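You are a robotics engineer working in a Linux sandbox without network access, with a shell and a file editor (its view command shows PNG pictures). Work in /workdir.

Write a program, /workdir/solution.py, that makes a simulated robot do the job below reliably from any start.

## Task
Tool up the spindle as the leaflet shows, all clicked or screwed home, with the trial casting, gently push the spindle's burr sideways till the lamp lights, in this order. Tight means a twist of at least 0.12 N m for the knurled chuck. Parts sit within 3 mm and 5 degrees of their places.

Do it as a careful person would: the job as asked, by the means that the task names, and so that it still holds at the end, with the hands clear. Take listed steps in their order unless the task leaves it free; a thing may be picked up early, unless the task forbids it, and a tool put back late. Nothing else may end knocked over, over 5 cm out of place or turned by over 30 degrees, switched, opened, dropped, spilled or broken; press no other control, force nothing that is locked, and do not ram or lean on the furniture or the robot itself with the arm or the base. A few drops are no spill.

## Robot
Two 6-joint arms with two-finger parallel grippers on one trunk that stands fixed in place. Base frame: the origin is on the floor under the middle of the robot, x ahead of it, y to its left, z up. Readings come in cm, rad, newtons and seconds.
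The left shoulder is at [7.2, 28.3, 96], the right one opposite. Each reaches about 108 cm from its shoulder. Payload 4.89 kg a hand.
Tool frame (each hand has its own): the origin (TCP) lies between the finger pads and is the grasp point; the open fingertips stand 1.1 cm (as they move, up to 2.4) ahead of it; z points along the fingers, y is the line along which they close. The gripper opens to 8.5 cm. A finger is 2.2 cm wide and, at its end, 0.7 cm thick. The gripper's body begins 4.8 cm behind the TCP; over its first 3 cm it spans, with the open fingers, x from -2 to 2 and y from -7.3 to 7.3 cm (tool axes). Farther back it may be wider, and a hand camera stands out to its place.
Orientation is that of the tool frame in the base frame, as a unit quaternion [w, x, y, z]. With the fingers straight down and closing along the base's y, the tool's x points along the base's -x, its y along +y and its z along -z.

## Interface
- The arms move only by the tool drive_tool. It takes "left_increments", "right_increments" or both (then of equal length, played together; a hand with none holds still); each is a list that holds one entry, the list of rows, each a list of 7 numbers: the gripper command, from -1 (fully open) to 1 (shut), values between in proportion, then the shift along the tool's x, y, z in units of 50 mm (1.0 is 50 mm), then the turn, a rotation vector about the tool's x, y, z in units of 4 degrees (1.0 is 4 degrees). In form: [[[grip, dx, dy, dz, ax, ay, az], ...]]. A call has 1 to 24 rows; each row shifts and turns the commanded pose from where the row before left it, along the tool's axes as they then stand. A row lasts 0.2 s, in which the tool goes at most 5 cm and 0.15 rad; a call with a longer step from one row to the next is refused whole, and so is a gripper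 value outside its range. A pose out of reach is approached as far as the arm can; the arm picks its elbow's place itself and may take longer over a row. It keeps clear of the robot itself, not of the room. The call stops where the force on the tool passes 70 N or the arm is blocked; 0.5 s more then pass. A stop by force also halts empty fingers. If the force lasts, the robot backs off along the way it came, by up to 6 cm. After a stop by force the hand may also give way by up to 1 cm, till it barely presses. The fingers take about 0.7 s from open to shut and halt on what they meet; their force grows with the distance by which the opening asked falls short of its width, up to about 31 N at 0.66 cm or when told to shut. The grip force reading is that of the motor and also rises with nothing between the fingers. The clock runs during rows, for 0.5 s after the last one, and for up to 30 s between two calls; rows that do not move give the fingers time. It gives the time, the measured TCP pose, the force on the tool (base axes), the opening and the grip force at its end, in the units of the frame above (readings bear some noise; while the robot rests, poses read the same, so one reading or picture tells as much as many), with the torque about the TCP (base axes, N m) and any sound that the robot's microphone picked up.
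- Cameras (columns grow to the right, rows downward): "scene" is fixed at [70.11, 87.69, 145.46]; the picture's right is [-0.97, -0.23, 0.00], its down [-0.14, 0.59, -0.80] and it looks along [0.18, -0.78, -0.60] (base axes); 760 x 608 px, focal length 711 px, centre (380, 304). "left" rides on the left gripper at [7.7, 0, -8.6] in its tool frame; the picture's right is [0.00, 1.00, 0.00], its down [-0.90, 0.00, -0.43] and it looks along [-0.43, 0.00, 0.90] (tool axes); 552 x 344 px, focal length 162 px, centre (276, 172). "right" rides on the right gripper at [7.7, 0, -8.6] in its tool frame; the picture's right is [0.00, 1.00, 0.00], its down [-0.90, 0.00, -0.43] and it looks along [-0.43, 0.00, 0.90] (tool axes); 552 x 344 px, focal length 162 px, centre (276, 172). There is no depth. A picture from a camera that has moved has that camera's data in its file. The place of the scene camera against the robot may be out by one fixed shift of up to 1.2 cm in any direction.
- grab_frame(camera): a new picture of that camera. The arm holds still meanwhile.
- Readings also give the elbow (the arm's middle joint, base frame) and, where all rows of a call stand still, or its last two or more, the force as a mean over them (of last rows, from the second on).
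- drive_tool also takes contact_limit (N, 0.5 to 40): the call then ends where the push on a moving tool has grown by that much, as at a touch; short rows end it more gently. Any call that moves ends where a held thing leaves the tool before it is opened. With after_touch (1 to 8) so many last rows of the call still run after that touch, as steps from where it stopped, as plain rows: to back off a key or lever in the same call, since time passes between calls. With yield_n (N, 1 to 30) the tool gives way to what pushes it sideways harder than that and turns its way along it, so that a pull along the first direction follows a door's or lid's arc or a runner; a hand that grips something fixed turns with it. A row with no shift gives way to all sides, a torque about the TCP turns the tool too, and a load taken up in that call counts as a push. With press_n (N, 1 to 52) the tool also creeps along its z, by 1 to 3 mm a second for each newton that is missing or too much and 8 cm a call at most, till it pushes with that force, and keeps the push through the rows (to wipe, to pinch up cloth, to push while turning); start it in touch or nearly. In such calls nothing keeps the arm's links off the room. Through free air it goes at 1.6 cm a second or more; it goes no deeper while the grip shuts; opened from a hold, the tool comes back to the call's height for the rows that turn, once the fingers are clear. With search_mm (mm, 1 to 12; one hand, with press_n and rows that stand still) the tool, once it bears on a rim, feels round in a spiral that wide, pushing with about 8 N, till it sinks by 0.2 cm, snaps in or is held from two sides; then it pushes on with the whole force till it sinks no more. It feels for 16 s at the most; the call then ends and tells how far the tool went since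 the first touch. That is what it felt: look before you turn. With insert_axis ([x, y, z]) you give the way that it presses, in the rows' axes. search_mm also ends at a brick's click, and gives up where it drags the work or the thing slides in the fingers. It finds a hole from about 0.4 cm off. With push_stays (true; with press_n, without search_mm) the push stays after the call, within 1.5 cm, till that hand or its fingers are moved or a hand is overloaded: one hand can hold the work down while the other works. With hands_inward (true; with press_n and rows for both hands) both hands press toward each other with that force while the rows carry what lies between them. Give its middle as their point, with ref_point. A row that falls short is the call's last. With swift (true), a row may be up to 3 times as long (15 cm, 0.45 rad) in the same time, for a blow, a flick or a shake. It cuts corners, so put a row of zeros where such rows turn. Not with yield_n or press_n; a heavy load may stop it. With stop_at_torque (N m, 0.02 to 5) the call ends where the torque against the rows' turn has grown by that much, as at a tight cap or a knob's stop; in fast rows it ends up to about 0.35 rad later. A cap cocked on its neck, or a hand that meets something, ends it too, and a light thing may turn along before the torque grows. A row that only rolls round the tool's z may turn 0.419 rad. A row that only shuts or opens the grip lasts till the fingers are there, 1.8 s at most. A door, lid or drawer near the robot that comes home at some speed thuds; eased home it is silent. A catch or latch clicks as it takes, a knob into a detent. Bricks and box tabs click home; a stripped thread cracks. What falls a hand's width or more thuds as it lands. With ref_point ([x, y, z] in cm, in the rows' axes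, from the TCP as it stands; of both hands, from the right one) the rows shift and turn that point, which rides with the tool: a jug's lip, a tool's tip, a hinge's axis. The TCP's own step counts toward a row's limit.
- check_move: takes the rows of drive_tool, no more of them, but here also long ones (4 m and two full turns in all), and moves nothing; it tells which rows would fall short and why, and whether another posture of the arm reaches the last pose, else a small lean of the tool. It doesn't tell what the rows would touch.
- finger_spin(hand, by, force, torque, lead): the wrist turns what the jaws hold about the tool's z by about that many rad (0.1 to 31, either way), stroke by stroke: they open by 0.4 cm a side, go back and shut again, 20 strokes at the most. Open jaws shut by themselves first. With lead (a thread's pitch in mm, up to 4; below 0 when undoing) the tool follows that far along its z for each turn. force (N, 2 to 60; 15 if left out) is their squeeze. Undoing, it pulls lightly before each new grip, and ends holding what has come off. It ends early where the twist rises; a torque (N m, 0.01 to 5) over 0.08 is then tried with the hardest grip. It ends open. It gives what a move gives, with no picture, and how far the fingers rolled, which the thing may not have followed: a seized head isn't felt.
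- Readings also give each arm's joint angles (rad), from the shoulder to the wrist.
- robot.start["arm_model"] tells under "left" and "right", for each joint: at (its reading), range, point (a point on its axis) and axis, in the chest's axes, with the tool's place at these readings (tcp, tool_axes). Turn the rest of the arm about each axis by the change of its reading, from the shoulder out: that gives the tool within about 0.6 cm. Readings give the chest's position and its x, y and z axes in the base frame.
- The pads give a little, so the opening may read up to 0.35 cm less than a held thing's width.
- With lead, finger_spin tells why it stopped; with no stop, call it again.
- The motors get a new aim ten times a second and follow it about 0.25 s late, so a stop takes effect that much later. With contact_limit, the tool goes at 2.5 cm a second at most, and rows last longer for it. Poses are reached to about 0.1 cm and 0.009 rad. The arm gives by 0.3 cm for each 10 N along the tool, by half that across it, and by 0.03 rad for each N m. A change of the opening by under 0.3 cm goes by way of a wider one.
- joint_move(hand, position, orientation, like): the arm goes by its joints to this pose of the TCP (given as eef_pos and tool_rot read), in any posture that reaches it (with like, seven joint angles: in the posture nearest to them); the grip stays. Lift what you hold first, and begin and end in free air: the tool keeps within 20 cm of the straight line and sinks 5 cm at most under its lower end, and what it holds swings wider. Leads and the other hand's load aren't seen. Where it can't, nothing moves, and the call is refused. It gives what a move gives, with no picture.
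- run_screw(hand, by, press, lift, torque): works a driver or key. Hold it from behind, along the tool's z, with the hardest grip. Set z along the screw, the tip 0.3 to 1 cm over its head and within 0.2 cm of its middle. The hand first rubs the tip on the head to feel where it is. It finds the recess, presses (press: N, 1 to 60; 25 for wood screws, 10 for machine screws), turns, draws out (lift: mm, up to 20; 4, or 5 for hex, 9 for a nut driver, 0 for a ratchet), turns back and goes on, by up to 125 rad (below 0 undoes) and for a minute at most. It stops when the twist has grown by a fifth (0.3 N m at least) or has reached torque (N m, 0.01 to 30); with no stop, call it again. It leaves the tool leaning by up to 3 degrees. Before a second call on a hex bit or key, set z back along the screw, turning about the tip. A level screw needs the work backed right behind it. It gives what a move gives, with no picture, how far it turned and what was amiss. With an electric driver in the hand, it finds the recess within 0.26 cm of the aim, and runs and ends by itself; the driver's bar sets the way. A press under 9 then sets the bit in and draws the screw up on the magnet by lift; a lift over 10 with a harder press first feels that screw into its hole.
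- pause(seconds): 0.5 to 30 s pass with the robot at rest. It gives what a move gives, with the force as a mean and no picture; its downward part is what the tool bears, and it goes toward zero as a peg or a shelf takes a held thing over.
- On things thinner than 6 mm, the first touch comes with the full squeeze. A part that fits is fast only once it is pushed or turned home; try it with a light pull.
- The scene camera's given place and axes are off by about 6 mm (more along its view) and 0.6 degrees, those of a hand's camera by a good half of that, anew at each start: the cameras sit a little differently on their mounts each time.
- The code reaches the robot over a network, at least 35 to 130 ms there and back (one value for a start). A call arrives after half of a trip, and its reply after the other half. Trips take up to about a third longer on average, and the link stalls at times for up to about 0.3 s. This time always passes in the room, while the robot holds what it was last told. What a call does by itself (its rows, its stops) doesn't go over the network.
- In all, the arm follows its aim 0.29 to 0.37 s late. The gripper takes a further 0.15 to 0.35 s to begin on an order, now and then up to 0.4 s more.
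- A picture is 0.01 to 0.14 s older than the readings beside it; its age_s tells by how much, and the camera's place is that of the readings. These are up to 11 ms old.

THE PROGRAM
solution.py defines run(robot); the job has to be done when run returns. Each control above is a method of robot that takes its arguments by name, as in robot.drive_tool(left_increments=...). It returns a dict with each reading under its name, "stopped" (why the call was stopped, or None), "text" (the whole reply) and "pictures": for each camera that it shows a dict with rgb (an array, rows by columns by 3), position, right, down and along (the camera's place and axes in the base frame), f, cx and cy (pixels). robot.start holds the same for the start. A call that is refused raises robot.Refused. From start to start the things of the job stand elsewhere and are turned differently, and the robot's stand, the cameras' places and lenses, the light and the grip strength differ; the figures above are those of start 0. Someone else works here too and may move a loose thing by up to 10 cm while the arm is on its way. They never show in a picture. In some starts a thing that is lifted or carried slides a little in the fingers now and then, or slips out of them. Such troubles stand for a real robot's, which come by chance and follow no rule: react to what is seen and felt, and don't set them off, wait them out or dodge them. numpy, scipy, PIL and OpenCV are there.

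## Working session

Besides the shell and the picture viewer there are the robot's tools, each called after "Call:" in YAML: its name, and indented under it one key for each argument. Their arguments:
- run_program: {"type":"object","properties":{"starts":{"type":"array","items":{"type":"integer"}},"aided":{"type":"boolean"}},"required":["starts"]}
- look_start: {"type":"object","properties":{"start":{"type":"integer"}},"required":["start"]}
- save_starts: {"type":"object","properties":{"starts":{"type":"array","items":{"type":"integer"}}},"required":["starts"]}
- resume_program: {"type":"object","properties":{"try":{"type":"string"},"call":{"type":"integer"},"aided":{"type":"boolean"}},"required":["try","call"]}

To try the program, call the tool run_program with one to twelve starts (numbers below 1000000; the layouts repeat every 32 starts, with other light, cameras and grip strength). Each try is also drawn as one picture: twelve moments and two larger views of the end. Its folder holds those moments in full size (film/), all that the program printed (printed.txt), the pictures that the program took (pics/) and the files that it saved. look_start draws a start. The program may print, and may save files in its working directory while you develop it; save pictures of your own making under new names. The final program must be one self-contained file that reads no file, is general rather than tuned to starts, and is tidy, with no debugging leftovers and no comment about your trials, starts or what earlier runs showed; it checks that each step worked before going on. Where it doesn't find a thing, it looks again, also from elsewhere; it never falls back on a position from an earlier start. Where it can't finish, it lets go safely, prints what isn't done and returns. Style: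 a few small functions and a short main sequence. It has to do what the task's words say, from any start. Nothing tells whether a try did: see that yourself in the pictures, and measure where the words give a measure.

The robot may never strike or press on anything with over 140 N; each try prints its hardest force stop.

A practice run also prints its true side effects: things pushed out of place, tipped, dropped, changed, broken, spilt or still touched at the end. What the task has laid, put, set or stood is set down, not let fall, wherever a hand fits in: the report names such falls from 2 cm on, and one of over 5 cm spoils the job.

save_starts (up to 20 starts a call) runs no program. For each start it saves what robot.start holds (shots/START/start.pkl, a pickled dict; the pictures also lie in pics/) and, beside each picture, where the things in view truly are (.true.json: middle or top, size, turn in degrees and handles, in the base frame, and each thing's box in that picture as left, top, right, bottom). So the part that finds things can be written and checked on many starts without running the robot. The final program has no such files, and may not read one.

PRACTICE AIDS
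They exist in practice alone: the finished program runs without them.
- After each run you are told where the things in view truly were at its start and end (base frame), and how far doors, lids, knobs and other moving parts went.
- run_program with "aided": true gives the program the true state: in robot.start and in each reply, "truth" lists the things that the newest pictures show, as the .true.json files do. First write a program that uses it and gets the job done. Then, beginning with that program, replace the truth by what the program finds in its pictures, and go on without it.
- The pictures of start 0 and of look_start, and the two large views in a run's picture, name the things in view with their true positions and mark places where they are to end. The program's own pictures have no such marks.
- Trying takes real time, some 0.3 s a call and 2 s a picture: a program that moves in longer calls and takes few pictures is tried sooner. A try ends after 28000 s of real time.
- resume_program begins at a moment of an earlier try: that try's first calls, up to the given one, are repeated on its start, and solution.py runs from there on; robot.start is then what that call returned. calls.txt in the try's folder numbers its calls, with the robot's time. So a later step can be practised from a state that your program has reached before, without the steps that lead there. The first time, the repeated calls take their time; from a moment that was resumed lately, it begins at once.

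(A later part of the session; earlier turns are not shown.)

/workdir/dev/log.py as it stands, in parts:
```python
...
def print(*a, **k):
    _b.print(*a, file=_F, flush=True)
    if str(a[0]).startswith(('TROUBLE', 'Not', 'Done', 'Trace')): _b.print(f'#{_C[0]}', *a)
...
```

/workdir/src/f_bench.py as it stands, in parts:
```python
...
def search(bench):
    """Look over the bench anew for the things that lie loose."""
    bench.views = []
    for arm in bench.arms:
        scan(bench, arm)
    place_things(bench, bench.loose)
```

Call:
run_program:
  starts: [2,5,9,20,24,29]
  aided: true

```text
start 2: the program ran to its end; ended at 731 s after 304 calls; force stops 0; side effects: none; picture: runs/027_start2/film.png
truly, at the start (base frame, cm): rubber boot middle [99.9, -12.0, 75.6], turned 36.0 degrees; clamp ring middle [72.5, -34.9, 74.5], turned -151.0 degrees; knurled chuck middle [98.0, -21.9, 75.6], turned 8.0 degrees; round burr middle [92.9, -33.2, 75.6], turned -81.0 degrees; trial casting middle [90.0, 38.1, 76.3], turned -176.0 degrees; test spindle middle [80.0, 3.0, 79.4], turned -90.0 degrees; test spindle nose middle [80.0, 3.0, 88.5], turned to 0.0 degrees (shut -4.0, open 4.0)
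truly, at the end (base frame, cm): rubber boot middle [80.0, 3.0, 85.5], turned 36.0 degrees; clamp ring middle [80.0, 3.0, 84.5], turned -116.0 degrees; knurled chuck middle [80.0, 3.0, 93.5], turned 47.0 degrees; round burr middle [92.9, -33.2, 75.6], turned -81.0 degrees; trial casting middle [90.0, 38.1, 76.3], turned -176.0 degrees; test spindle middle [80.0, 3.0, 79.4], turned -90.0 degrees; test spindle nose middle [80.0, 3.0, 88.5], turned to -0.0 degrees (shut -4.0, open 4.0); leaflet middle [115.2, 29.9, 87.3], turned -102.0 degrees
truly, parts that move: test spindle nose turns from -4 (shut) to 4 (open) degrees: 0 at the start, -0.8 to 0.7 on the way, -0 at the end; test spindle gimbal turns from -4 (shut) to 4 (open) degrees: 0 at the start, 0 to 0 on the way, 0 at the end
#162 TROUBLE the chuck did not go home
#224 TROUBLE no hand can take the burr
#244 TROUBLE no hand can take the burr
#264 TROUBLE no hand can take the burr
#284 TROUBLE no hand can take the burr
#304 Traceback (most recent call last):
  File "solution.py", line 950, in run
    try: _run(robot)
         ~~~~^^^^^^^
  File "solution.py", line 894, in run
    insist(bench, step, name)
    ~~~~~~^^^^^^^^^^^^^^^^^^^
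  File "solution.py", line 886, in insist
    step(bench, name)
    ~~~~^^^^^^^^^^^^^
  File "solution.py", line 806, in put_on
    arm = pick(bench, name)
  File "solution.py", line 720, in pick
    arm, heading, lean = best_grasp(bench, name)
                         ~~~~~~~~~~^^^^^^^^^^^^^
  File "solution.py", line 942, in g
    r = f(*a, **k); after(r, *a, **k); return r
  File "solution.py", line 697, in best_grasp
    raise Trouble(f"no hand can take the {name}")
<run_path>.Trouble: no hand can take the burr

start 5: the program ran to its end; ended at 505 s after 195 calls; force stops 0; side effects: none; picture: runs/027_start5/film.png
truly, at the start (base frame, cm): rubber boot middle [77.5, -16.7, 75.6], turned -59.0 degrees; clamp ring middle [92.2, 5.1, 74.5], turned -7.0 degrees; knurled chuck middle [98.5, 2.1, 75.6], turned -174.0 degrees; round burr middle [78.0, 2.4, 76.4], turned 5.0 degrees; trial casting middle [81.6, 44.6, 76.3], turned -50.0 degrees; test spindle middle [80.0, 18.0, 79.4], turned -90.0 degrees; test spindle nose middle [80.0, 18.0, 88.5], turned to 0.0 degrees (shut -4.0, open 4.0); test spindle gimbal middle [80.0, 18.0, 84.6], turned to 0.0 degrees (shut -4.0, open 4.0); barrel burr middle [91.5, -15.0, 76.8], turned -90.0 degrees; tapered burr middle [91.5, -7.0, 76.9], turned -90.0 degrees
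truly, at the end (base frame, cm): rubber boot middle [80.0, 18.0, 85.5], turned -30.0 degrees; clamp ring middle [80.0, 18.0, 84.5], turned -7.0 degrees; knurled chuck middle [80.0, 18.0, 93.5], turned -171.0 degrees; round burr middle [80.0, 18.0, 95.7], turned 5.0 degrees; trial casting middle [81.6, 44.5, 76.3], turned -50.0 degrees; test spindle middle [80.0, 18.0, 79.4], turned -90.0 degrees
truly, parts that move: test spindle nose turns from -4 (shut) to 4 (open) degrees: 0 at the start, -0.1 to 0 on the way, -0 at the end; test spindle gimbal turns from -4 (shut) to 4 (open) degrees: 0 at the start, 0 to 0.9 on the way, -0 at the end
#195 Done

start 9: the program ran to its end; ended at 559 s after 222 calls; force stops 0; side effects: none; picture: runs/027_start9/film.png
truly, at the start (base frame, cm): rubber boot middle [88.2, 14.2, 75.6], turned -172.0 degrees; clamp ring middle [76.1, -9.0, 74.5], turned 151.0 degrees; knurled chuck middle [76.7, 1.0, 75.6], turned -19.0 degrees; round burr middle [85.9, -26.0, 76.4], turned -136.0 degrees; trial casting middle [73.0, 41.3, 76.3], turned -161.0 degrees; test spindle middle [75.0, 18.0, 79.4], turned -90.0 degrees; test spindle nose middle [75.0, 18.0, 88.5], turned to 0.0 degrees (shut -4.0, open 4.0); test spindle gimbal middle [75.0, 18.0, 84.6], turned to 0.0 degrees (shut -4.0, open 4.0)
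truly, at the end (base frame, cm): rubber boot middle [75.0, 18.0, 85.5], turned -173.0 degrees; clamp ring middle [75.0, 18.0, 84.5], turned -179.0 degrees; knurled chuck middle [75.0, 18.0, 93.5], turned 6.0 degrees; round burr middle [75.0, 18.0, 95.7], turned -96.0 degrees; trial casting middle [73.2, 41.6, 76.3], turned -161.0 degrees; test spindle middle [75.0, 18.0, 79.4], turned -90.0 degrees
truly, parts that move: test spindle nose turns from -4 (shut) to 4 (open) degrees: 0 at the start, -0.2 to 0.4 on the way, 0 at the end; test spindle gimbal turns from -4 (shut) to 4 (open) degrees: 0 at the start, 0 to 0.6 on the way, -0 at the end
#90 TROUBLE the ring is not where it was
#222 Done

start 20: the program ran to its end; ended at 503 s after 218 calls; force stops 0; side effects: none; picture: runs/027_start20/film.png
truly, at the start (base frame, cm): rubber boot middle [96.0, -6.9, 75.6], turned 32.0 degrees; clamp ring middle [82.8, -22.1, 74.5], turned -60.0 degrees; knurled chuck middle [91.4, -36.1, 75.6], turned -5.0 degrees; round burr middle [75.1, -11.4, 76.4], turned -80.0 degrees; trial casting middle [90.8, 31.3, 76.3], turned 67.0 degrees; test spindle middle [85.0, 8.0, 79.4], turned -90.0 degrees; test spindle nose middle [85.0, 8.0, 88.5], turned to 0.0 degrees (shut -4.0, open 4.0); test spindle gimbal middle [85.0, 8.0, 84.6], turned to 0.0 degrees (shut -4.0, open 4.0)
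truly, at the end (base frame, cm): rubber boot middle [85.0, 8.0, 85.5], turned 32.0 degrees; clamp ring middle [85.0, 8.0, 84.5], turned -30.0 degrees; knurled chuck middle [85.0, 8.0, 93.5], turned 45.0 degrees; round burr middle [85.0, 8.0, 95.7], turned -80.0 degrees; trial casting middle [90.7, 31.1, 76.3], turned 67.0 degrees; test spindle middle [85.0, 8.0, 79.4], turned -90.0 degrees
truly, parts that move: test spindle nose turns from -4 (shut) to 4 (open) degrees: 0 at the start, -0.5 to 0.2 on the way, 0 at the end; test spindle gimbal turns from -4 (shut) to 4 (open) degrees: 0 at the start, -0.1 to 0.7 on the way, -0 at the end
#218 Done

start 24: the program ran to its end; ended at 616 s after 322 calls; force stops 0; side effects: none; picture: runs/027_start24/film.png
truly, at the start (base frame, cm): rubber boot middle [98.0, -18.7, 75.6], turned 20.0 degrees; clamp ring middle [73.2, -12.1, 74.5], turned -121.0 degrees; knurled chuck middle [91.1, -8.7, 75.6], turned 67.0 degrees; round burr middle [76.9, -25.9, 76.4], turned 29.0 degrees; trial casting middle [95.0, 4.4, 76.3], turned 46.0 degrees; test spindle middle [75.0, 8.0, 79.4], turned -90.0 degrees; test spindle nose middle [75.0, 8.0, 88.5], turned to 0.0 degrees (shut -4.0, open 4.0); test spindle gimbal middle [75.0, 8.0, 84.6], turned to 0.0 degrees (shut -4.0, open 4.0); barrel burr middle [86.5, -25.0, 76.8], turned -90.0 degrees
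truly, at the end (base frame, cm): rubber boot middle [75.0, 8.0, 85.5], turned 20.0 degrees; clamp ring middle [75.0, 8.0, 84.5], turned -101.0 degrees; knurled chuck middle [90.4, -8.5, 75.2], turned 47.0 degrees; round burr middle [76.9, -25.9, 76.4], turned 29.0 degrees; trial casting middle [95.0, 4.4, 76.3], turned 46.0 degrees; test spindle middle [75.0, 8.0, 79.4], turned -90.0 degrees; test spindle nose middle [75.0, 8.0, 88.5], turned to -0.0 degrees (shut -4.0, open 4.0); leaflet middle [109.6, 39.3, 87.3], turned -109.0 degrees
truly, parts that move: test spindle nose turns from -4 (shut) to 4 (open) degrees: 0 at the start, -0.6 to 0.6 on the way, -0 at the end; test spindle gimbal turns from -4 (shut) to 4 (open) degrees: 0 at the start, -0.6 to 0.2 on the way, 0 at the end
#162 TROUBLE the chuck did not go home
#243 TROUBLE the chuck did not go home
#282 TROUBLE the chuck is not in the hand
#302 TROUBLE no hand can take the chuck
#322 Traceback (most recent call last):
  File "solution.py", line 950, in run
    try: _run(robot)
         ~~~~^^^^^^^
  File "solution.py", line 894, in run
    insist(bench, step, name)
    ~~~~~~^^^^^^^^^^^^^^^^^^^
  File "solution.py", line 886, in insist
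    step(bench, name)
    ~~~~^^^^^^^^^^^^^
  File "solution.py", line 806, in put_on
    arm = pick(bench, name)
  File "solution.py", line 720, in pick
    arm, heading, lean = best_grasp(bench, name)
                         ~~~~~~~~~~^^^^^^^^^^^^^
  File "solution.py", line 942, in g
    r = f(*a, **k); after(r, *a, **k); return r
  File "solution.py", line 697, in best_grasp
    raise Trouble(f"no hand can take the {name}")
<run_path>.Trouble: no hand can take the chuck

start 29: the program ran to its end; ended at 595 s after 245 calls; force stops 0; side effects: none; picture: runs/027_start29/film.png
truly, at the start (base frame, cm): rubber boot middle [88.5, 5.0, 75.6], turned 167.0 degrees; clamp ring middle [94.6, -9.7, 74.5], turned -146.0 degrees; knurled chuck middle [85.9, 11.7, 75.6], turned -54.0 degrees; round burr middle [85.5, -9.7, 76.4], turned -64.0 degrees; trial casting middle [74.0, 38.3, 76.3], turned 153.0 degrees; test spindle middle [75.0, 8.0, 79.4], turned -90.0 degrees; test spindle nose middle [75.0, 8.0, 88.5], turned to 0.0 degrees (shut -4.0, open 4.0); test spindle gimbal middle [75.0, 8.0, 84.6], turned to 0.0 degrees (shut -4.0, open 4.0); leaflet middle [99.3, 37.6, 87.3], turned -84.0 degrees
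truly, at the end (base frame, cm): rubber boot middle [75.0, 8.0, 85.5], turned 168.0 degrees; clamp ring middle [75.0, 8.0, 84.5], turned -119.0 degrees; knurled chuck middle [75.0, 8.0, 93.5], turned -45.0 degrees; round burr middle [75.0, 8.0, 95.7], turned -64.0 degrees; trial casting middle [74.2, 38.1, 76.3], turned 152.0 degrees; test spindle middle [75.0, 8.0, 79.4], turned -90.0 degrees
truly, parts that move: test spindle nose turns from -4 (shut) to 4 (open) degrees: 0 at the start, -0.1 to 0.2 on the way, 0 at the end; test spindle gimbal turns from -4 (shut) to 4 (open) degrees: 0 at the start, 0 to 0.9 on the way, -0 at the end
#122 TROUBLE the chuck is not in the hand
#174 TROUBLE the burr was not found
#245 Done
```

```bash
cd /workdir && kill -- -$(cat /tmp/bash_jobs.1000/c796d83ec355/pid); awk '/grasp chuck/{f=1} f' runs/027_start2/log.txt | head -42 | cut -c1-170; echo; awk '/grasp chuck/{f=1} f' runs/027_start24/log.txt | grep -v "press=4 \|joint" | head -40 | cut -c1-170
```

```text
#112 grasp chuck right 20 25
  #116 fit chuck share 0.81 err [ 0.08  0.04 -0.02] tilt est 0.0 true 0
  #117 t258.4 r drive7 conta=4 p[ 97.95 -21.93  79.72] h20 t25 F[ 0.5  0.5 -0.3] w4.21  
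  #118 fit chuck share 0.83 err [ 0.08 -0.01 -0.02] tilt est 0.0 true 0
  #119 t260.3 r drive5 conta=4 p[ 97.84 -22.1   77.37] h20 t25 F[-0.7  0.4  0.2] w4.21  
  #120 fit chuck share 0.53 err [ 0.07  0.05 -0.02] tilt est 0.0 true 0
  #123 t264.6 r drive3  p[ 98.03 -21.95  81.75] h20 t25 F[ 0.6  0.2 -1.6] w2.35 foot [ 18.03 -24.89   4.92] 
  #124 look: held chuck true-spindle [ 18.  -25.    6.5] tilt 0 in tool [-0.57  0.04  1.11]
  #124 fit chuck share 0.62 err [0.12 0.07 0.  ] tilt est 0.0 true 0
  #124 fit chuck share 0.73 err [ 0.11  0.03 -0.01] tilt est 1.7 true 0
  #125 t268.6 r drive15  p[79.94  2.91 98.97] h50 t25 F[-0.2 -0.7 -1.1] w2.36 foot [-0.1  -0.03 22.14] 
  #126 t269.7 r drive2  p[80.02  2.97 97.68] h50 t25 F[-0.2  0.2 -0.1] w2.36 foot [-0.03  0.03 20.85] 
  #127 t270.6 r joint0  p[80.1   2.93 96.38] h50 t25 F[ 0.  -0.1 -1.1] w2.36 foot [ 0.05 -0.02 19.55] 
  #128 t271.5 r joint0  p[80.09  2.93 96.1 ] h50 t25 F[-1.6 -0.6  0.2] w2.36 foot [ 0.04 -0.01 19.27] 
  #129 look: held chuck true-spindle [ 0.  -0.1 20.4] tilt 3 in tool [-0.79 -0.05  1.51]
  #130 t274.3 r drive10 press=4 p[80.07  2.96 95.82] h50 t25 F[-2.4  1.2  3.1] w2.36 foot [ 0.01  0.03 18.99] 
  #131 t277.0 r drive10 press=4 p[80.08  2.96 95.82] h50 t25 F[-2.7  1.6  2. ] w2.36 foot [ 0.03  0.03 18.99] 
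  #132 t278.9 r drive6 press=4 p[80.08  2.92 96.44] h50 t25 F[ 0.7  0.  -0.1] w2.36 foot [ 0.03 -0.02 19.61] 
  #133 t279.8 r joint0  p[80.32  2.92 96.44] h50 t25 F[ 0.3 -0.3 -1.5] w2.36 foot [ 0.27 -0.02 19.61] 
  #134 t280.7 r joint0  p[80.32  2.87 96.21] h50 t25 F[-0.7  0.5  1.3] w2.36 foot [ 0.27 -0.07 19.38] 
  #135 look: held chuck true-spindle [ 0.3 -0.1 20.5] tilt 0 in tool [-0.71 -0.04  1.55]
  #136 t283.5 r drive10 press=4 p[80.31  2.86 96.21] h50 t25 F[-0.1  0.5  2.2] w2.36 foot [ 0.26 -0.08 19.38] 
  #137 t284.4 r joint0  p[80.22  3.09 96.36] h50 t25 F[-0.3 -0.6  0.2] w2.36 foot [ 0.17  0.14 19.53] 
  #138 t285.4 r joint0  p[80.2   3.09 96.13] h50 t25 F[-0.8 -0.4  1.3] w2.36 foot [ 0.15  0.14 19.3 ] 
  #139 look: held chuck true-spindle [ 0.2  0.  20.4] tilt 0 in tool [-0.79  0.06  1.54]
  #140 t288.2 r drive10 press=4 p[80.14  3.1  95.82] h50 t25 F[-3.2 -1.8  4.4] w2.36 foot [ 0.08  0.15 18.99] 
  #141 t290.9 r drive10 press=4 p[80.12  3.08 95.82] h50 t25 F[-1.6 -1.5  4.4] w2.36 foot [ 0.07  0.14 18.99] 
  #142 t292.8 r drive6 press=4 p[80.17  3.13 96.53] h50 t25 F[ 0.5 -0.6 -1.2] w2.36 foot [ 0.12  0.19 19.7 ] 
  #143 t293.7 r joint0  p[79.93  3.12 96.44] h50 t25 F[ 0.2 -0.3 -0.2] w2.36 foot [-0.12  0.18 19.61] 
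  #144 t294.6 r joint0  p[79.96  3.11 96.08] h50 t25 F[ 1.1 -0.7 -0.2] w2.36 foot [-0.08  0.17 19.25] 
  #145 look: held chuck true-spindle [-0.1  0.1 20.4] tilt 1 in tool [-0.75 -0.04  1.5 ]
  #146 t297.4 r drive10 press=4 p[79.99  3.06 95.84] h50 t25 F[ 0.3 -1.5  4. ] w2.36 foot [-0.05  0.11 19.01] 
  #147 t300.3 r drive10 press=4 p[79.99  3.06 95.84] h50 t25 F[ 0.5 -0.6  2.7] w2.36 foot [-0.05  0.11 19.01] 
  #148 t302.2 r drive6 press=4 p[79.98  3.14 96.47] h50 t25 F[ 0.   0.5 -0.1] w2.36 foot [-0.07  0.19 19.64] 
  #149 t303.1 r joint0  p[79.86  2.96 96.47] h50 t25 F[-1.4  0.  -0.8] w2.36 foot [-0.19  0.02 19.64] 
  #150 t304.0 r joint0  p[79.88  2.98 96.13] h50 t25 F[1.6 0.6 2.2] w2.36 foot [-0.16  0.04 19.3 ] 
  #151 look: held chuck true-spindle [-0.1  0.  20.4] tilt 0 in tool [-0.71  0.    1.58]
  #152 t306.8 r drive10 press=4 p[79.89  2.96 95.84] h50 t25 F[3.  1.9 3.1] w2.36 foot [-0.15  0.03 19.01] 
  #153 t309.5 r drive10 press=4 p[79.89  2.96 95.84] h50 t25 F[2.9 1.8 3.4] w2.36 foot [-0.15  0.03 19.01] 
  #154 t311.4 r drive6 press=4 p[79.9   2.93 96.48] h50 t25 F[-0.4  0.9 -1.2] w2.36 foot [-0.15 -0.01 19.65] 
  #155 t312.4 r joint0  p[79.98  2.78 96.47] h50 t25 F[-0.5  0.2 -0.9] w2.36 foot [-0.07 -0.16 19.64] 
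  #156 t313.3 r joint0  p[80.    2.77 96.24] h50 t25 F[0.  0.2 3. ] w2.36 foot [-0.05 -0.17 19.41] 

#109 grasp chuck right 50 35
  #113 fit chuck share 0.81 err [-0.13 -0.05 -0.02] tilt est 0.0 true 0
  #114 t233.9 r drive7 conta=4 p[90.74 -9.15 79.65] h50 t35 F[-0.5 -0.4  0.8] w4.28  
  #115 fit chuck share 0.77 err [-0.12 -0.07 -0.02] tilt est 0.0 true 0
  #116 t235.8 r drive5 conta=4 p[90.62 -9.18 77.34] h50 t35 F[ 1.2 -0.5 -0.5] w4.28  
  #117 fit chuck share 0.47 err [-0.11  0.   -0.02] tilt est 0.0 true 0
  #120 t240.5 r drive3  p[90.6  -9.25 81.67] h50 t35 F[-0.5  0.9 -0.7] w2.38 foot [ 16.05 -16.87   4.94] 
  #121 look: held chuck true-spindle [ 16.  -16.8   6.6] tilt 0 in tool [-0.12  0.01  1.22]
  #121 fit chuck share 0.40 err [-0.17 -0.05 -0.08] tilt est 0.2 true 0
  #121 fit chuck share 0.77 err [-0.14  0.02  0.14] tilt est 2.1 true 0
  #122 t244.1 r drive13  p[74.62  7.54 99.24] h50 t33 F[-0.3 -0.2 -0.1] w2.38 foot [-0.02 -0.02 22.71] 
  #123 t245.2 r drive2  p[74.68  7.59 97.26] h50 t33 F[-1.   0.3 -1.3] w2.38 foot [ 0.05 -0.01 20.73] 
  #126 look: held chuck true-spindle [ 0.   0.  20.6] tilt 2 in tool [-0.2  -0.01  1.29]
  #132 look: held chuck true-spindle [ 0.2 -0.1 20.6] tilt 0 in tool [-0.19  0.03  1.21]
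  #138 look: held chuck true-spindle [ 0.   0.1 20.6] tilt 0 in tool [-0.27 -0.    1.18]
  #144 look: held chuck true-spindle [-0.2  0.1 20.6] tilt 0 in tool [-0.2  -0.    1.19]
  #150 look: held chuck true-spindle [-0.3  0.  20.5] tilt 0 in tool [-0.2  -0.04  1.29]
  #155 look: held chuck true-spindle [-0.1 -0.2 20.5] tilt 0 in tool [-0.21 -0.01  1.3 ]
  #160 look: held chuck true-spindle [ 0.1 -0.2 20.5] tilt 0 in tool [-0.21 -0.01  1.31]
TROUBLE the chuck did not go home
  #163 t305.0 r drive4  p[ 74.77   7.41 102.93] h50 t33 F[-0.4 -1.1 -0.7] w2.38 foot [ 0.15 -0.17 26.4 ] 
  #164 t308.0 r drive11  p[90.5  -9.15 83.91] h50 t33 F[ 0.6 -0.5 -0.4] w2.38 foot [ 15.87 -16.74   7.38] 
  #165 t309.1 r drive2  p[90.82 -9.2  81.57] h50 t33 F[-0.7 -1.  -0.7] w2.38 foot [ 16.19 -16.79   5.04] 
  #166 look: held chuck true-spindle [ 16.1 -16.8   6.4] tilt 0 in tool [-0.22 -0.05  1.25]
  #166 fit chuck share 0.76 err [-0.08 -0.02  0.22] tilt est 0.2 true 0
  #166 fit chuck share 0.76 err [-0.08  0.    0.35] tilt est 0.2 true 0
  #167 t311.9 r drive9 conta=4 p[90.8  -9.04 77.52] h50 t33 F[-0.7 -0.1 -0.2] w2.38 foot [ 16.11 -16.67   0.99] 
  #168 t315.9 r drive16 press=3 p[90.83 -9.1  76.77] h50 t33 F[-0.2 -0.2  2.3] w2.38 foot [ 16.14 -16.73   0.24] 
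locate casting 0.75 [95.    4.49 74.  ] [0. 0. 1.]
locate chuck 0.71 [91.01 -8.64 74.  ] [0. 0. 1.]
locate burr 0.93 [ 76.74 -25.88  74.  ] [0. 0. 1.]
#189 grasp chuck right 50 35
  #194 fit chuck share 0.81 err [-0.13 -0.04 -0.02] tilt est 0.0 true 0
  #195 t377.6 r drive7 conta=4 p[90.66 -9.2  79.77] h50 t35 F[-0.5 -0.1  0.6] w4.2  
  #196 fit chuck share 0.71 err [-0.12 -0.07 -0.02] tilt est 0.0 true 0
  #197 t379.5 r drive5 conta=4 p[90.63 -9.11 77.3 ] h50 t35 F[ 0.3  0.6 -0.9] w4.2  
  #198 fit chuck share 0.44 err [-0.06  0.01 -0.02] tilt est 0.0 true 0
  #201 t384.2 r drive3  p[90.65 -9.14 81.72] h50 t35 F[-0.4 -0.2 -1. ] w2.36 foot [ 16.16 -16.78   5.02] 
  #202 look: held chuck true-spindle [ 16.  -16.7   6.6] tilt 1 in tool [-0.18 -0.02  1.24]
  #202 fit chuck share 0.45 err [-0.07 -0.01  0.  ] tilt est 0.5 true 1
```

```bash
cd /workdir && cat > dev/dig.py <<'EOF'
import sys,re,numpy as np
for d in sys.argv[1:]:
    print('==',d); out=[]; last=None
    for l in open(d+'/log.txt'):
        if m:=re.match(r'#(\d+) grasp (\w+) (\w+) (\S+) (\S+)',l): out.append(f"\n #{m[1]} {m[2]} {m[3][0]} h{float(m[4]):.0f} l{m[5]}:"); last=None
        elif m:=re.search(r'#(\d+) look: held.* tilt (\S+) in tool \[(.*)\]',l):
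            p=np.array(m[3].split(),float)
            if last is not None and np.linalg.norm(p-last)>0.25: out.append(f"SLID#{m[1]}{np.round(p-last,1)} tilt{m[2]}")
            elif last is None: out.append(f"held{np.round(p,1)} tilt{m[2]}")
            last=p
        elif l.startswith('TROUBLE'): out.append(l.strip())
        elif 'heard' in l or 'stopped' in l or 'rolled' in l:
            out.append(l.split()[0]+' '+' '.join(re.findall(r'(?:heard|stopped|rolled): [^/\n]{1,32}',l)).strip())
    print(' '.join(out).replace('heard: ','').replace('stopped: the twist at the wrist rose to t','tight')[1:])
EOF
python3 dev/dig.py runs/027_*
```

```text
== runs/027_start2
 #55 boot r h-10 l45: held[-0.2  0.   0.9] tilt0 #80 snap 
 #83 ring r h10 l45: held[-1.  -0.1  1.5] tilt0 #109 snap 
 #112 chuck r h20 l25: held[-0.6  0.   1.1] tilt0 SLID#129[-0.2 -0.1  0.4] tilt3 TROUBLE the chuck did not go home 
 #190 chuck r h20 l25: held[-0.5 -0.   1. ] tilt0 #220 rolled: 18.675 #221 rolled: 6.283  tight TROUBLE no hand can take the burr TROUBLE no hand can take the burr TROUBLE no hand can take the burr TROUBLE no hand can take the burr
== runs/027_start20
 #55 boot r h-20 l45: held[-0.1 -0.   1. ] tilt0 #80 snap 
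 #83 ring r h20 l45: held[-0.9  0.   1.6] tilt0 #108 snap 
 #111 chuck r h10 l45: held[-0.2  0.   1.2] tilt0 #164 rolled: 18.675 #165 rolled: 6.318  tight 
 #168 burr l h-50 l10: held[-0.3  0.   2.8] tilt1 #187 snap 
 #190 casting l h-12 l0: held[-1.   4.9  1.7] tilt0
== runs/027_start24
 #55 boot r h50 l45: held[-0.1  0.   1.1] tilt1 #80 snap 
 #83 ring r h30 l45: held[-0.8  0.   1.7] tilt0 #106 snap 
 #109 chuck r h50 l35: held[-0.1  0.   1.2] tilt0 TROUBLE the chuck did not go home 
 #189 chuck r h50 l35: held[-0.2 -0.   1.2] tilt1 TROUBLE the chuck did not go home 
 #270 chuck r h50 l35: TROUBLE the chuck is not in the hand #283  TROUBLE no hand can take the chuck
== runs/027_start29
 #55 boot l h-50 l37: held[-0.1 -0.   0.9] tilt0 #80 snap 
 #83 ring r h30 l37: held[-0.8 -0.   1.6] tilt1 SLID#101[-0.3  0.   0.2] tilt3 #107 snap 
 #110 chuck l h-40 l25: TROUBLE the chuck is not in the hand #123  
 #142 chuck l h-40 l25: held[-0.4  0.1  1.1] tilt0 #170 rolled: 18.675 #171 rolled: 6.318  tight TROUBLE the burr was not found 
 #194 burr r h50 l10: held[-0.4  0.   2.8] tilt0 #213 snap 
 #216 casting l h53 l0: held[0.8 5.  1.7] tilt0
== runs/027_start5
 #54 boot r h30 l45: held[0. 0. 1.] tilt0 #78 snap 
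 #81 ring r h-10 l45: held[-0.8  0.   1.7] tilt0 #106 snap 
 #109 chuck r h0 l45: held[-0.  -0.   1.4] tilt0 #138 rolled: 18.5 #139 rolled: 6.318  tight 
 #142 burr l h-40 l10: held[-0.2  0.   2.9] tilt1 #161 snap 
 #164 casting l h29 l0: held[-1.  -4.9  1.7] tilt0
== runs/027_start9
 #55 boot l h-110 l45: held[-0.1  0.   1. ] tilt0 #80 snap 
 #83 ring r h30 l45: TROUBLE the ring is not where it was 
 #112 ring r h30 l45: held[-0.9  0.   1.7] tilt0 #137 snap 
 #140 chuck r h40 l45: held[-0.1 -0.   1.4] tilt1 #168 rolled: 18.5 #169 rolled: 6.301  tight 
 #172 burr r h20 l20: held[-0.6 -0.   2.7] tilt2 #192 snap 
 #195 casting l h-61 l0: held[ 1.5 -4.8  2.4] tilt6 SLID#216[-0.4  0.1  1.2] tilt29
```

```bash
cd /workdir && awk '/#270 grasp/{f=1} f' runs/027_start24/log.txt | head -14 | cut -c1-190; awk '/#110 grasp/{f=1} f' runs/027_start29/log.txt | head -13 | cut -c1-190; grep -A4 "#17[0-4]\|^locate" runs/027_start29/log.txt | grep "locate\|TROU" | cut -c1-100; awk '/grasp casting/{f=1} f' runs/027_start9/log.txt | cut -c1-170;  awk '/grasp chuck/{f=1} f' runs/027_start20/log.txt | grep -v joint | head -36 | tail -28| cut -c1-130
```

```text
#270 grasp chuck right 50 35
  #275 fit chuck share 0.81 err [-0.17 -0.   -0.02] tilt est 0.0 true 0
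  #276 t524.0 r drive7 conta=4 p[90.57 -9.26 79.74] h50 t35 F[ 0.1  0.1 -0.2] w4.2  
  #277 fit chuck share 0.71 err [-0.19  0.02 -0.02] tilt est 0.0 true 0
  #278 t526.1 r drive5 conta=4 p[90.48 -9.2  77.32] h50 t35 F[-0.7  0.1  0.3] w4.2  
  #279 fit chuck share 0.46 err [-0.15  0.05 -0.02] tilt est 0.0 true 0
  #282 t530.6 r drive3  p[90.5  -9.13 81.76] h50 t35 F[ 0.7 -0.1  1. ] w1.86 foot [ 15.95 -16.78   5.04] 
TROUBLE the chuck is not in the hand
  #283 t531.7 r drive4  p[90.55 -9.15 82.94] h50 t35 F[-0.1 -0.2  0.7] w0.0  stopped in row 3 (right hand): the held thing left the tool; the commanded pose is now the measured one
locate casting 0.65 [95.    4.48 74.  ] [0. 0. 1.]
locate chuck 0.63 [89.11 -7.36 75.33] [ 0.74 -0.66 -0.12]
locate burr 0.92 [ 76.75 -25.9   74.  ] [0. 0. 1.]
TROUBLE no hand can take the chuck
locate casting 0.83 [95.08  4.44 74.  ] [0. 0. 1.]
#110 grasp chuck left -40 25
  #115 fit chuck share 0.82 err [ 0.07 -0.1  -0.02] tilt est 0.0 true 0
  #116 t245.8 l drive7 conta=4 p[85.82 11.67 79.73] h-40 t25 F[ 0.  -0.3 -0.4] w4.17  
  #117 fit chuck share 0.85 err [ 0.07 -0.06 -0.02] tilt est 0.0 true 0
  #118 t247.7 l drive5 conta=4 p[85.81 11.65 77.36] h-40 t25 F[ 0.  -0.2 -0.7] w4.17  
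  #119 fit chuck share 0.80 err [ 0.09 -0.08 -0.02] tilt est 0.0 true 0
  #122 t251.4 l drive3  p[85.81 11.79 81.84] h-40 t25 F[-0.5 -0.4 -0.3] w0.0 foot [10.87  3.69  5.12] 
TROUBLE the chuck is not in the hand
  #123 t252.2 r drive4  p[ 48.08 -50.03 111.84] h180 t-0 F[ 0.5  1.1 -0.3] w7.58  stopped in row 1 (left hand): the held thing left the tool; the commanded pose is now the measured one
locate casting 0.96 [74.1  38.28 74.  ] [0. 0. 1.]
locate chuck 0.89 [86.22 11.55 74.  ] [0. 0. 1.]
locate burr 0 None None
#142 grasp chuck left -40 25
locate casting 0.81 [74.1  38.29 74.  ] [0. 0. 1.]
locate boot 0.9 [88.6   4.95 74.  ] [0. 0. 1.]
locate ring 0.8 [94.69 -9.68 74.  ] [0. 0. 1.]
locate chuck 0.91 [86.03 11.64 74.  ] [0. 0. 1.]
locate burr 0.9 [85.63 -9.62 74.  ] [0. 0. 1.]
locate casting 0.96 [74.1  38.28 74.  ] [0. 0. 1.]
locate chuck 0.89 [86.22 11.55 74.  ] [0. 0. 1.]
locate burr 0 None None
TROUBLE the burr was not found
locate casting 0.96 [74.09 38.29 74.  ] [0. 0. 1.]
locate burr 0.87 [85.57 -9.79 74.  ] [0. 0. 1.]
#195 grasp casting left -60.53821290246529 0
  #199 fit casting share 0.85 err [-0.13  0.    0.  ] tilt est 0.0 true 0
  #200 t521.1 l drive6 conta=4 p[68.17 39.74 81.17] h-60 t-0 F[ 0.4 -0.8 -0.1] w5.85  
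  #201 fit casting share 0.80 err [-0.07  0.02  0.  ] tilt est 0.0 true 0
  #202 t523.4 l drive6 conta=4 p[68.17 39.65 78.62] h-60 t0 F[ 0.2 -0.1  0.7] w5.85  
  #203 fit casting share 0.73 err [-0.12  0.01  0.  ] tilt est 0.0 true 0
  #206 t528.0 l drive3  p[68.22 39.6  83.12] h-60 t-0 F[ 0.   0.1 -6.8] w3.87 foot [-2.04 23.26  5.07] 
  #207 look: held casting true-spindle [-1.9 22.7  6.7] tilt 6 in tool [ 1.47 -4.79  2.4 ]
  #207 fit casting share 0.18 err [0.13 0.16 0.67] tilt est 0.0 true 6
  #207 fit casting share 0.69 err [ 0.01 -0.15  0.18] tilt est 5.9 true 6
  #208 t531.1 l drive9  p[ 74.82  29.14 100.94] h-90 t5 F[-0.7  0.9 -6.6] w3.85 foot [ 4.52  9.36 22.58] 
  #209 look: held casting true-spindle [ 4.6  9.4 24.7] tilt 2 in tool [ 1.54 -4.77  2.4 ]
  #209 fit casting share 0.49 err [-0.04 -0.05  0.18] tilt est 2.3 true 2
  #209 fit casting share 0.49 err [-0.01  0.    0.09] tilt est 2.0 true 2
  #210 t534.1 l drive9 conta=4 p[ 75.12  24.84 100.65] h-90 t5 F[-1.4  0.2 -7.1] w3.85 foot [ 4.82  5.02 22.3 ] 
  #211 t536.9 l drive10 press=3 p[ 75.16  24.04 100.71] h-90 t5 F[ 1.4  1.  -4.6] w3.85 foot [ 4.88  4.25 22.37] 
  #212 look: held casting true-spindle [ 4.9  4.3 24.4] tilt 3 in tool [ 1.53 -4.72  2.48]
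  #213 t539.0 l drive6  p[ 75.02  29.11 100.76] h-90 t5 F[-0.7 -0.1 -6. ] w3.85 foot [ 4.7   9.31 22.39] 
  #214 t541.5 l drive9  p[68.21 39.87 84.01] h-54 t5 F[-0.5  0.  -6.1] w3.85 foot [-1.94 23.15  5.63] 
  #215 t542.6 l drive2  p[68.03 40.09 83.39] h-53 t5 F[ 0.2  0.2 -4.6] w3.85 foot [-2.1  23.45  5.06] 
  #216 look: held casting true-spindle [-2.4 23.7  5.9] tilt 29 in tool [ 1.13 -4.6   3.64]
  #216 fit casting share 0.17 err [ 0.17 -0.35  1.46] tilt est 2.1 true 29
  #216 fit casting share 0.25 err [ 0.41 -0.19  1.52] tilt est 6.8 true 29
  #217 t545.7 l drive9 conta=4 p[68.33 40.18 79.37] h-53 t5 F[-0.1  0.1 -4.7] w3.85 foot [-1.98 23.38  0.99] 
  #218 t549.6 l drive16 press=3 p[68.34 40.2  78.81] h-54 t5 F[-1.4  0.8 -1.5] w3.85 foot [-1.97 23.37  0.43] 
Done
  #123 fit chuck share 0.46 err [ 0.11  0.13 -0.07] tilt est 0.1 true 0
  #123 fit chuck share 0.75 err [0.07 0.18 0.06] tilt est 1.7 true 0
  #124 t246.0 r drive18  p[84.57  7.5  99.06] h50 t47 F[ 0.5  0.1 -0.7] w2.35 foot [ 0.01  0.09 22.58] 
  #125 t247.0 r drive2  p[84.64  7.42 97.41] h50 t47 F[0.1 0.2 0.1] w2.35 foot [ 0.08  0.01 20.93] 
  #128 look: held chuck true-spindle [ 0.1  0.  20.7] tilt 2 in tool [-0.18  0.03  1.28]
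  #129 t251.5 r drive10 press=4 p[84.5   7.4  95.13] h50 t47 F[-1.1  0.5  2.9] w2.35 foot [-0.06 -0.   18.65] 
  #130 t254.1 r drive10 press=4 p[84.5   7.4  95.13] h50 t47 F[ 0.  -0.3  2.9] w2.35 foot [-0.06 -0.   18.65] 
  #131 t256.0 r drive6 press=4 p[84.56  7.44 95.71] h50 t47 F[ 0.4 -0.2 -0.9] w2.35 foot [-0.    0.03 19.23] 
  #132 t257.8 r drive6 press=4 p[84.57  7.46 96.74] h50 t47 F[-0.1 -0.3 -1.8] w2.35 foot [ 0.01  0.05 20.26] 
  #135 look: held chuck true-spindle [ 0.3  0.  20.6] tilt 0 in tool [-0.21  0.02  1.31]
  #136 t262.2 r drive10 press=4 p[84.77  7.37 95.52] h50 t47 F[0.1 0.7 2.7] w2.35 foot [ 0.21 -0.04 19.04] 
  #137 t264.9 r drive10 press=4 p[84.77  7.37 95.52] h50 t47 F[-0.7  0.4  3. ] w2.35 foot [ 0.21 -0.04 19.04] 
  #138 t266.7 r drive6 press=4 p[84.77  7.41 96.68] h50 t47 F[ 0.   0.1 -0.6] w2.35 foot [ 0.21  0.   20.2 ] 
  #141 look: held chuck true-spindle [ 0.2  0.2 20.6] tilt 0 in tool [-0.2   0.01  1.35]
  #142 t271.2 r drive10 press=4 p[84.66  7.58 95.53] h50 t47 F[-0.1  0.6  3.5] w2.35 foot [ 0.1   0.17 19.05] 
  #143 t273.8 r drive10 press=4 p[84.66  7.58 95.53] h50 t47 F[0.  0.5 3.2] w2.35 foot [ 0.1   0.17 19.05] 
  #144 t275.7 r drive6 press=4 p[84.65  7.58 96.65] h50 t47 F[-0.7  0.5 -0.8] w2.35 foot [ 0.09  0.17 20.17] 
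  #147 look: held chuck true-spindle [ 0.   0.2 20.6] tilt 0 in tool [-0.22 -0.01  1.29]
  #148 t280.1 r drive10 press=4 p[84.47  7.59 95.52] h50 t47 F[0.8 0.  2.9] w2.35 foot [-0.09  0.19 19.05] 
  #149 t282.8 r drive10 press=4 p[84.48  7.59 95.52] h50 t47 F[-0.5 -0.4  3.1] w2.35 foot [-0.08  0.18 19.04] 
  #150 t284.6 r drive6 press=4 p[84.5   7.59 96.63] h50 t47 F[-0.1  0.9 -0.3] w2.35 foot [-0.06  0.18 20.15] 
  #153 look: held chuck true-spindle [-0.2  0.  20.6] tilt 0 in tool [-0.22 -0.01  1.28]
  #154 t289.1 r drive10 press=4 p[84.41  7.38 95.13] h50 t47 F[ 1.9 -0.5  3.1] w2.35 foot [-0.15 -0.03 18.65] 
  #155 t291.7 r drive10 press=4 p[84.42  7.37 95.12] h50 t47 F[1.  0.1 3.2] w2.35 foot [-0.14 -0.04 18.64] 
  #158 look: [('rubber boot', [85.0, 8.0, 85.5], 0), ('clamp ring', [85.0, 8.0, 84.5], 0), ('knurled chuck', [85.0, 8.0, 94.1], 0)
  #164 t372.8 l finge0 by=20 torqu=0.18 p[85.02  8.05 94.19] h10 t0 F[0. 0. 0.] w3.55  fingers rolled: 18.675 / strokes: 7
  #165 t417.6 l finge0 by=20 torqu=0.18 p[85.01  8.03 93.99] h-180 t-1 F[0.  0.8 0.7] w3.65  fingers rolled: 6.318 / strokes: 5 / 
  #168 look: [('rubber boot', [85.0, 8.0, 85.5], 0), ('clamp ring', [85.0, 8.0, 84.5], 0), ('knurled chuck', [85.0, 8.0, 93.5], 0)
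```

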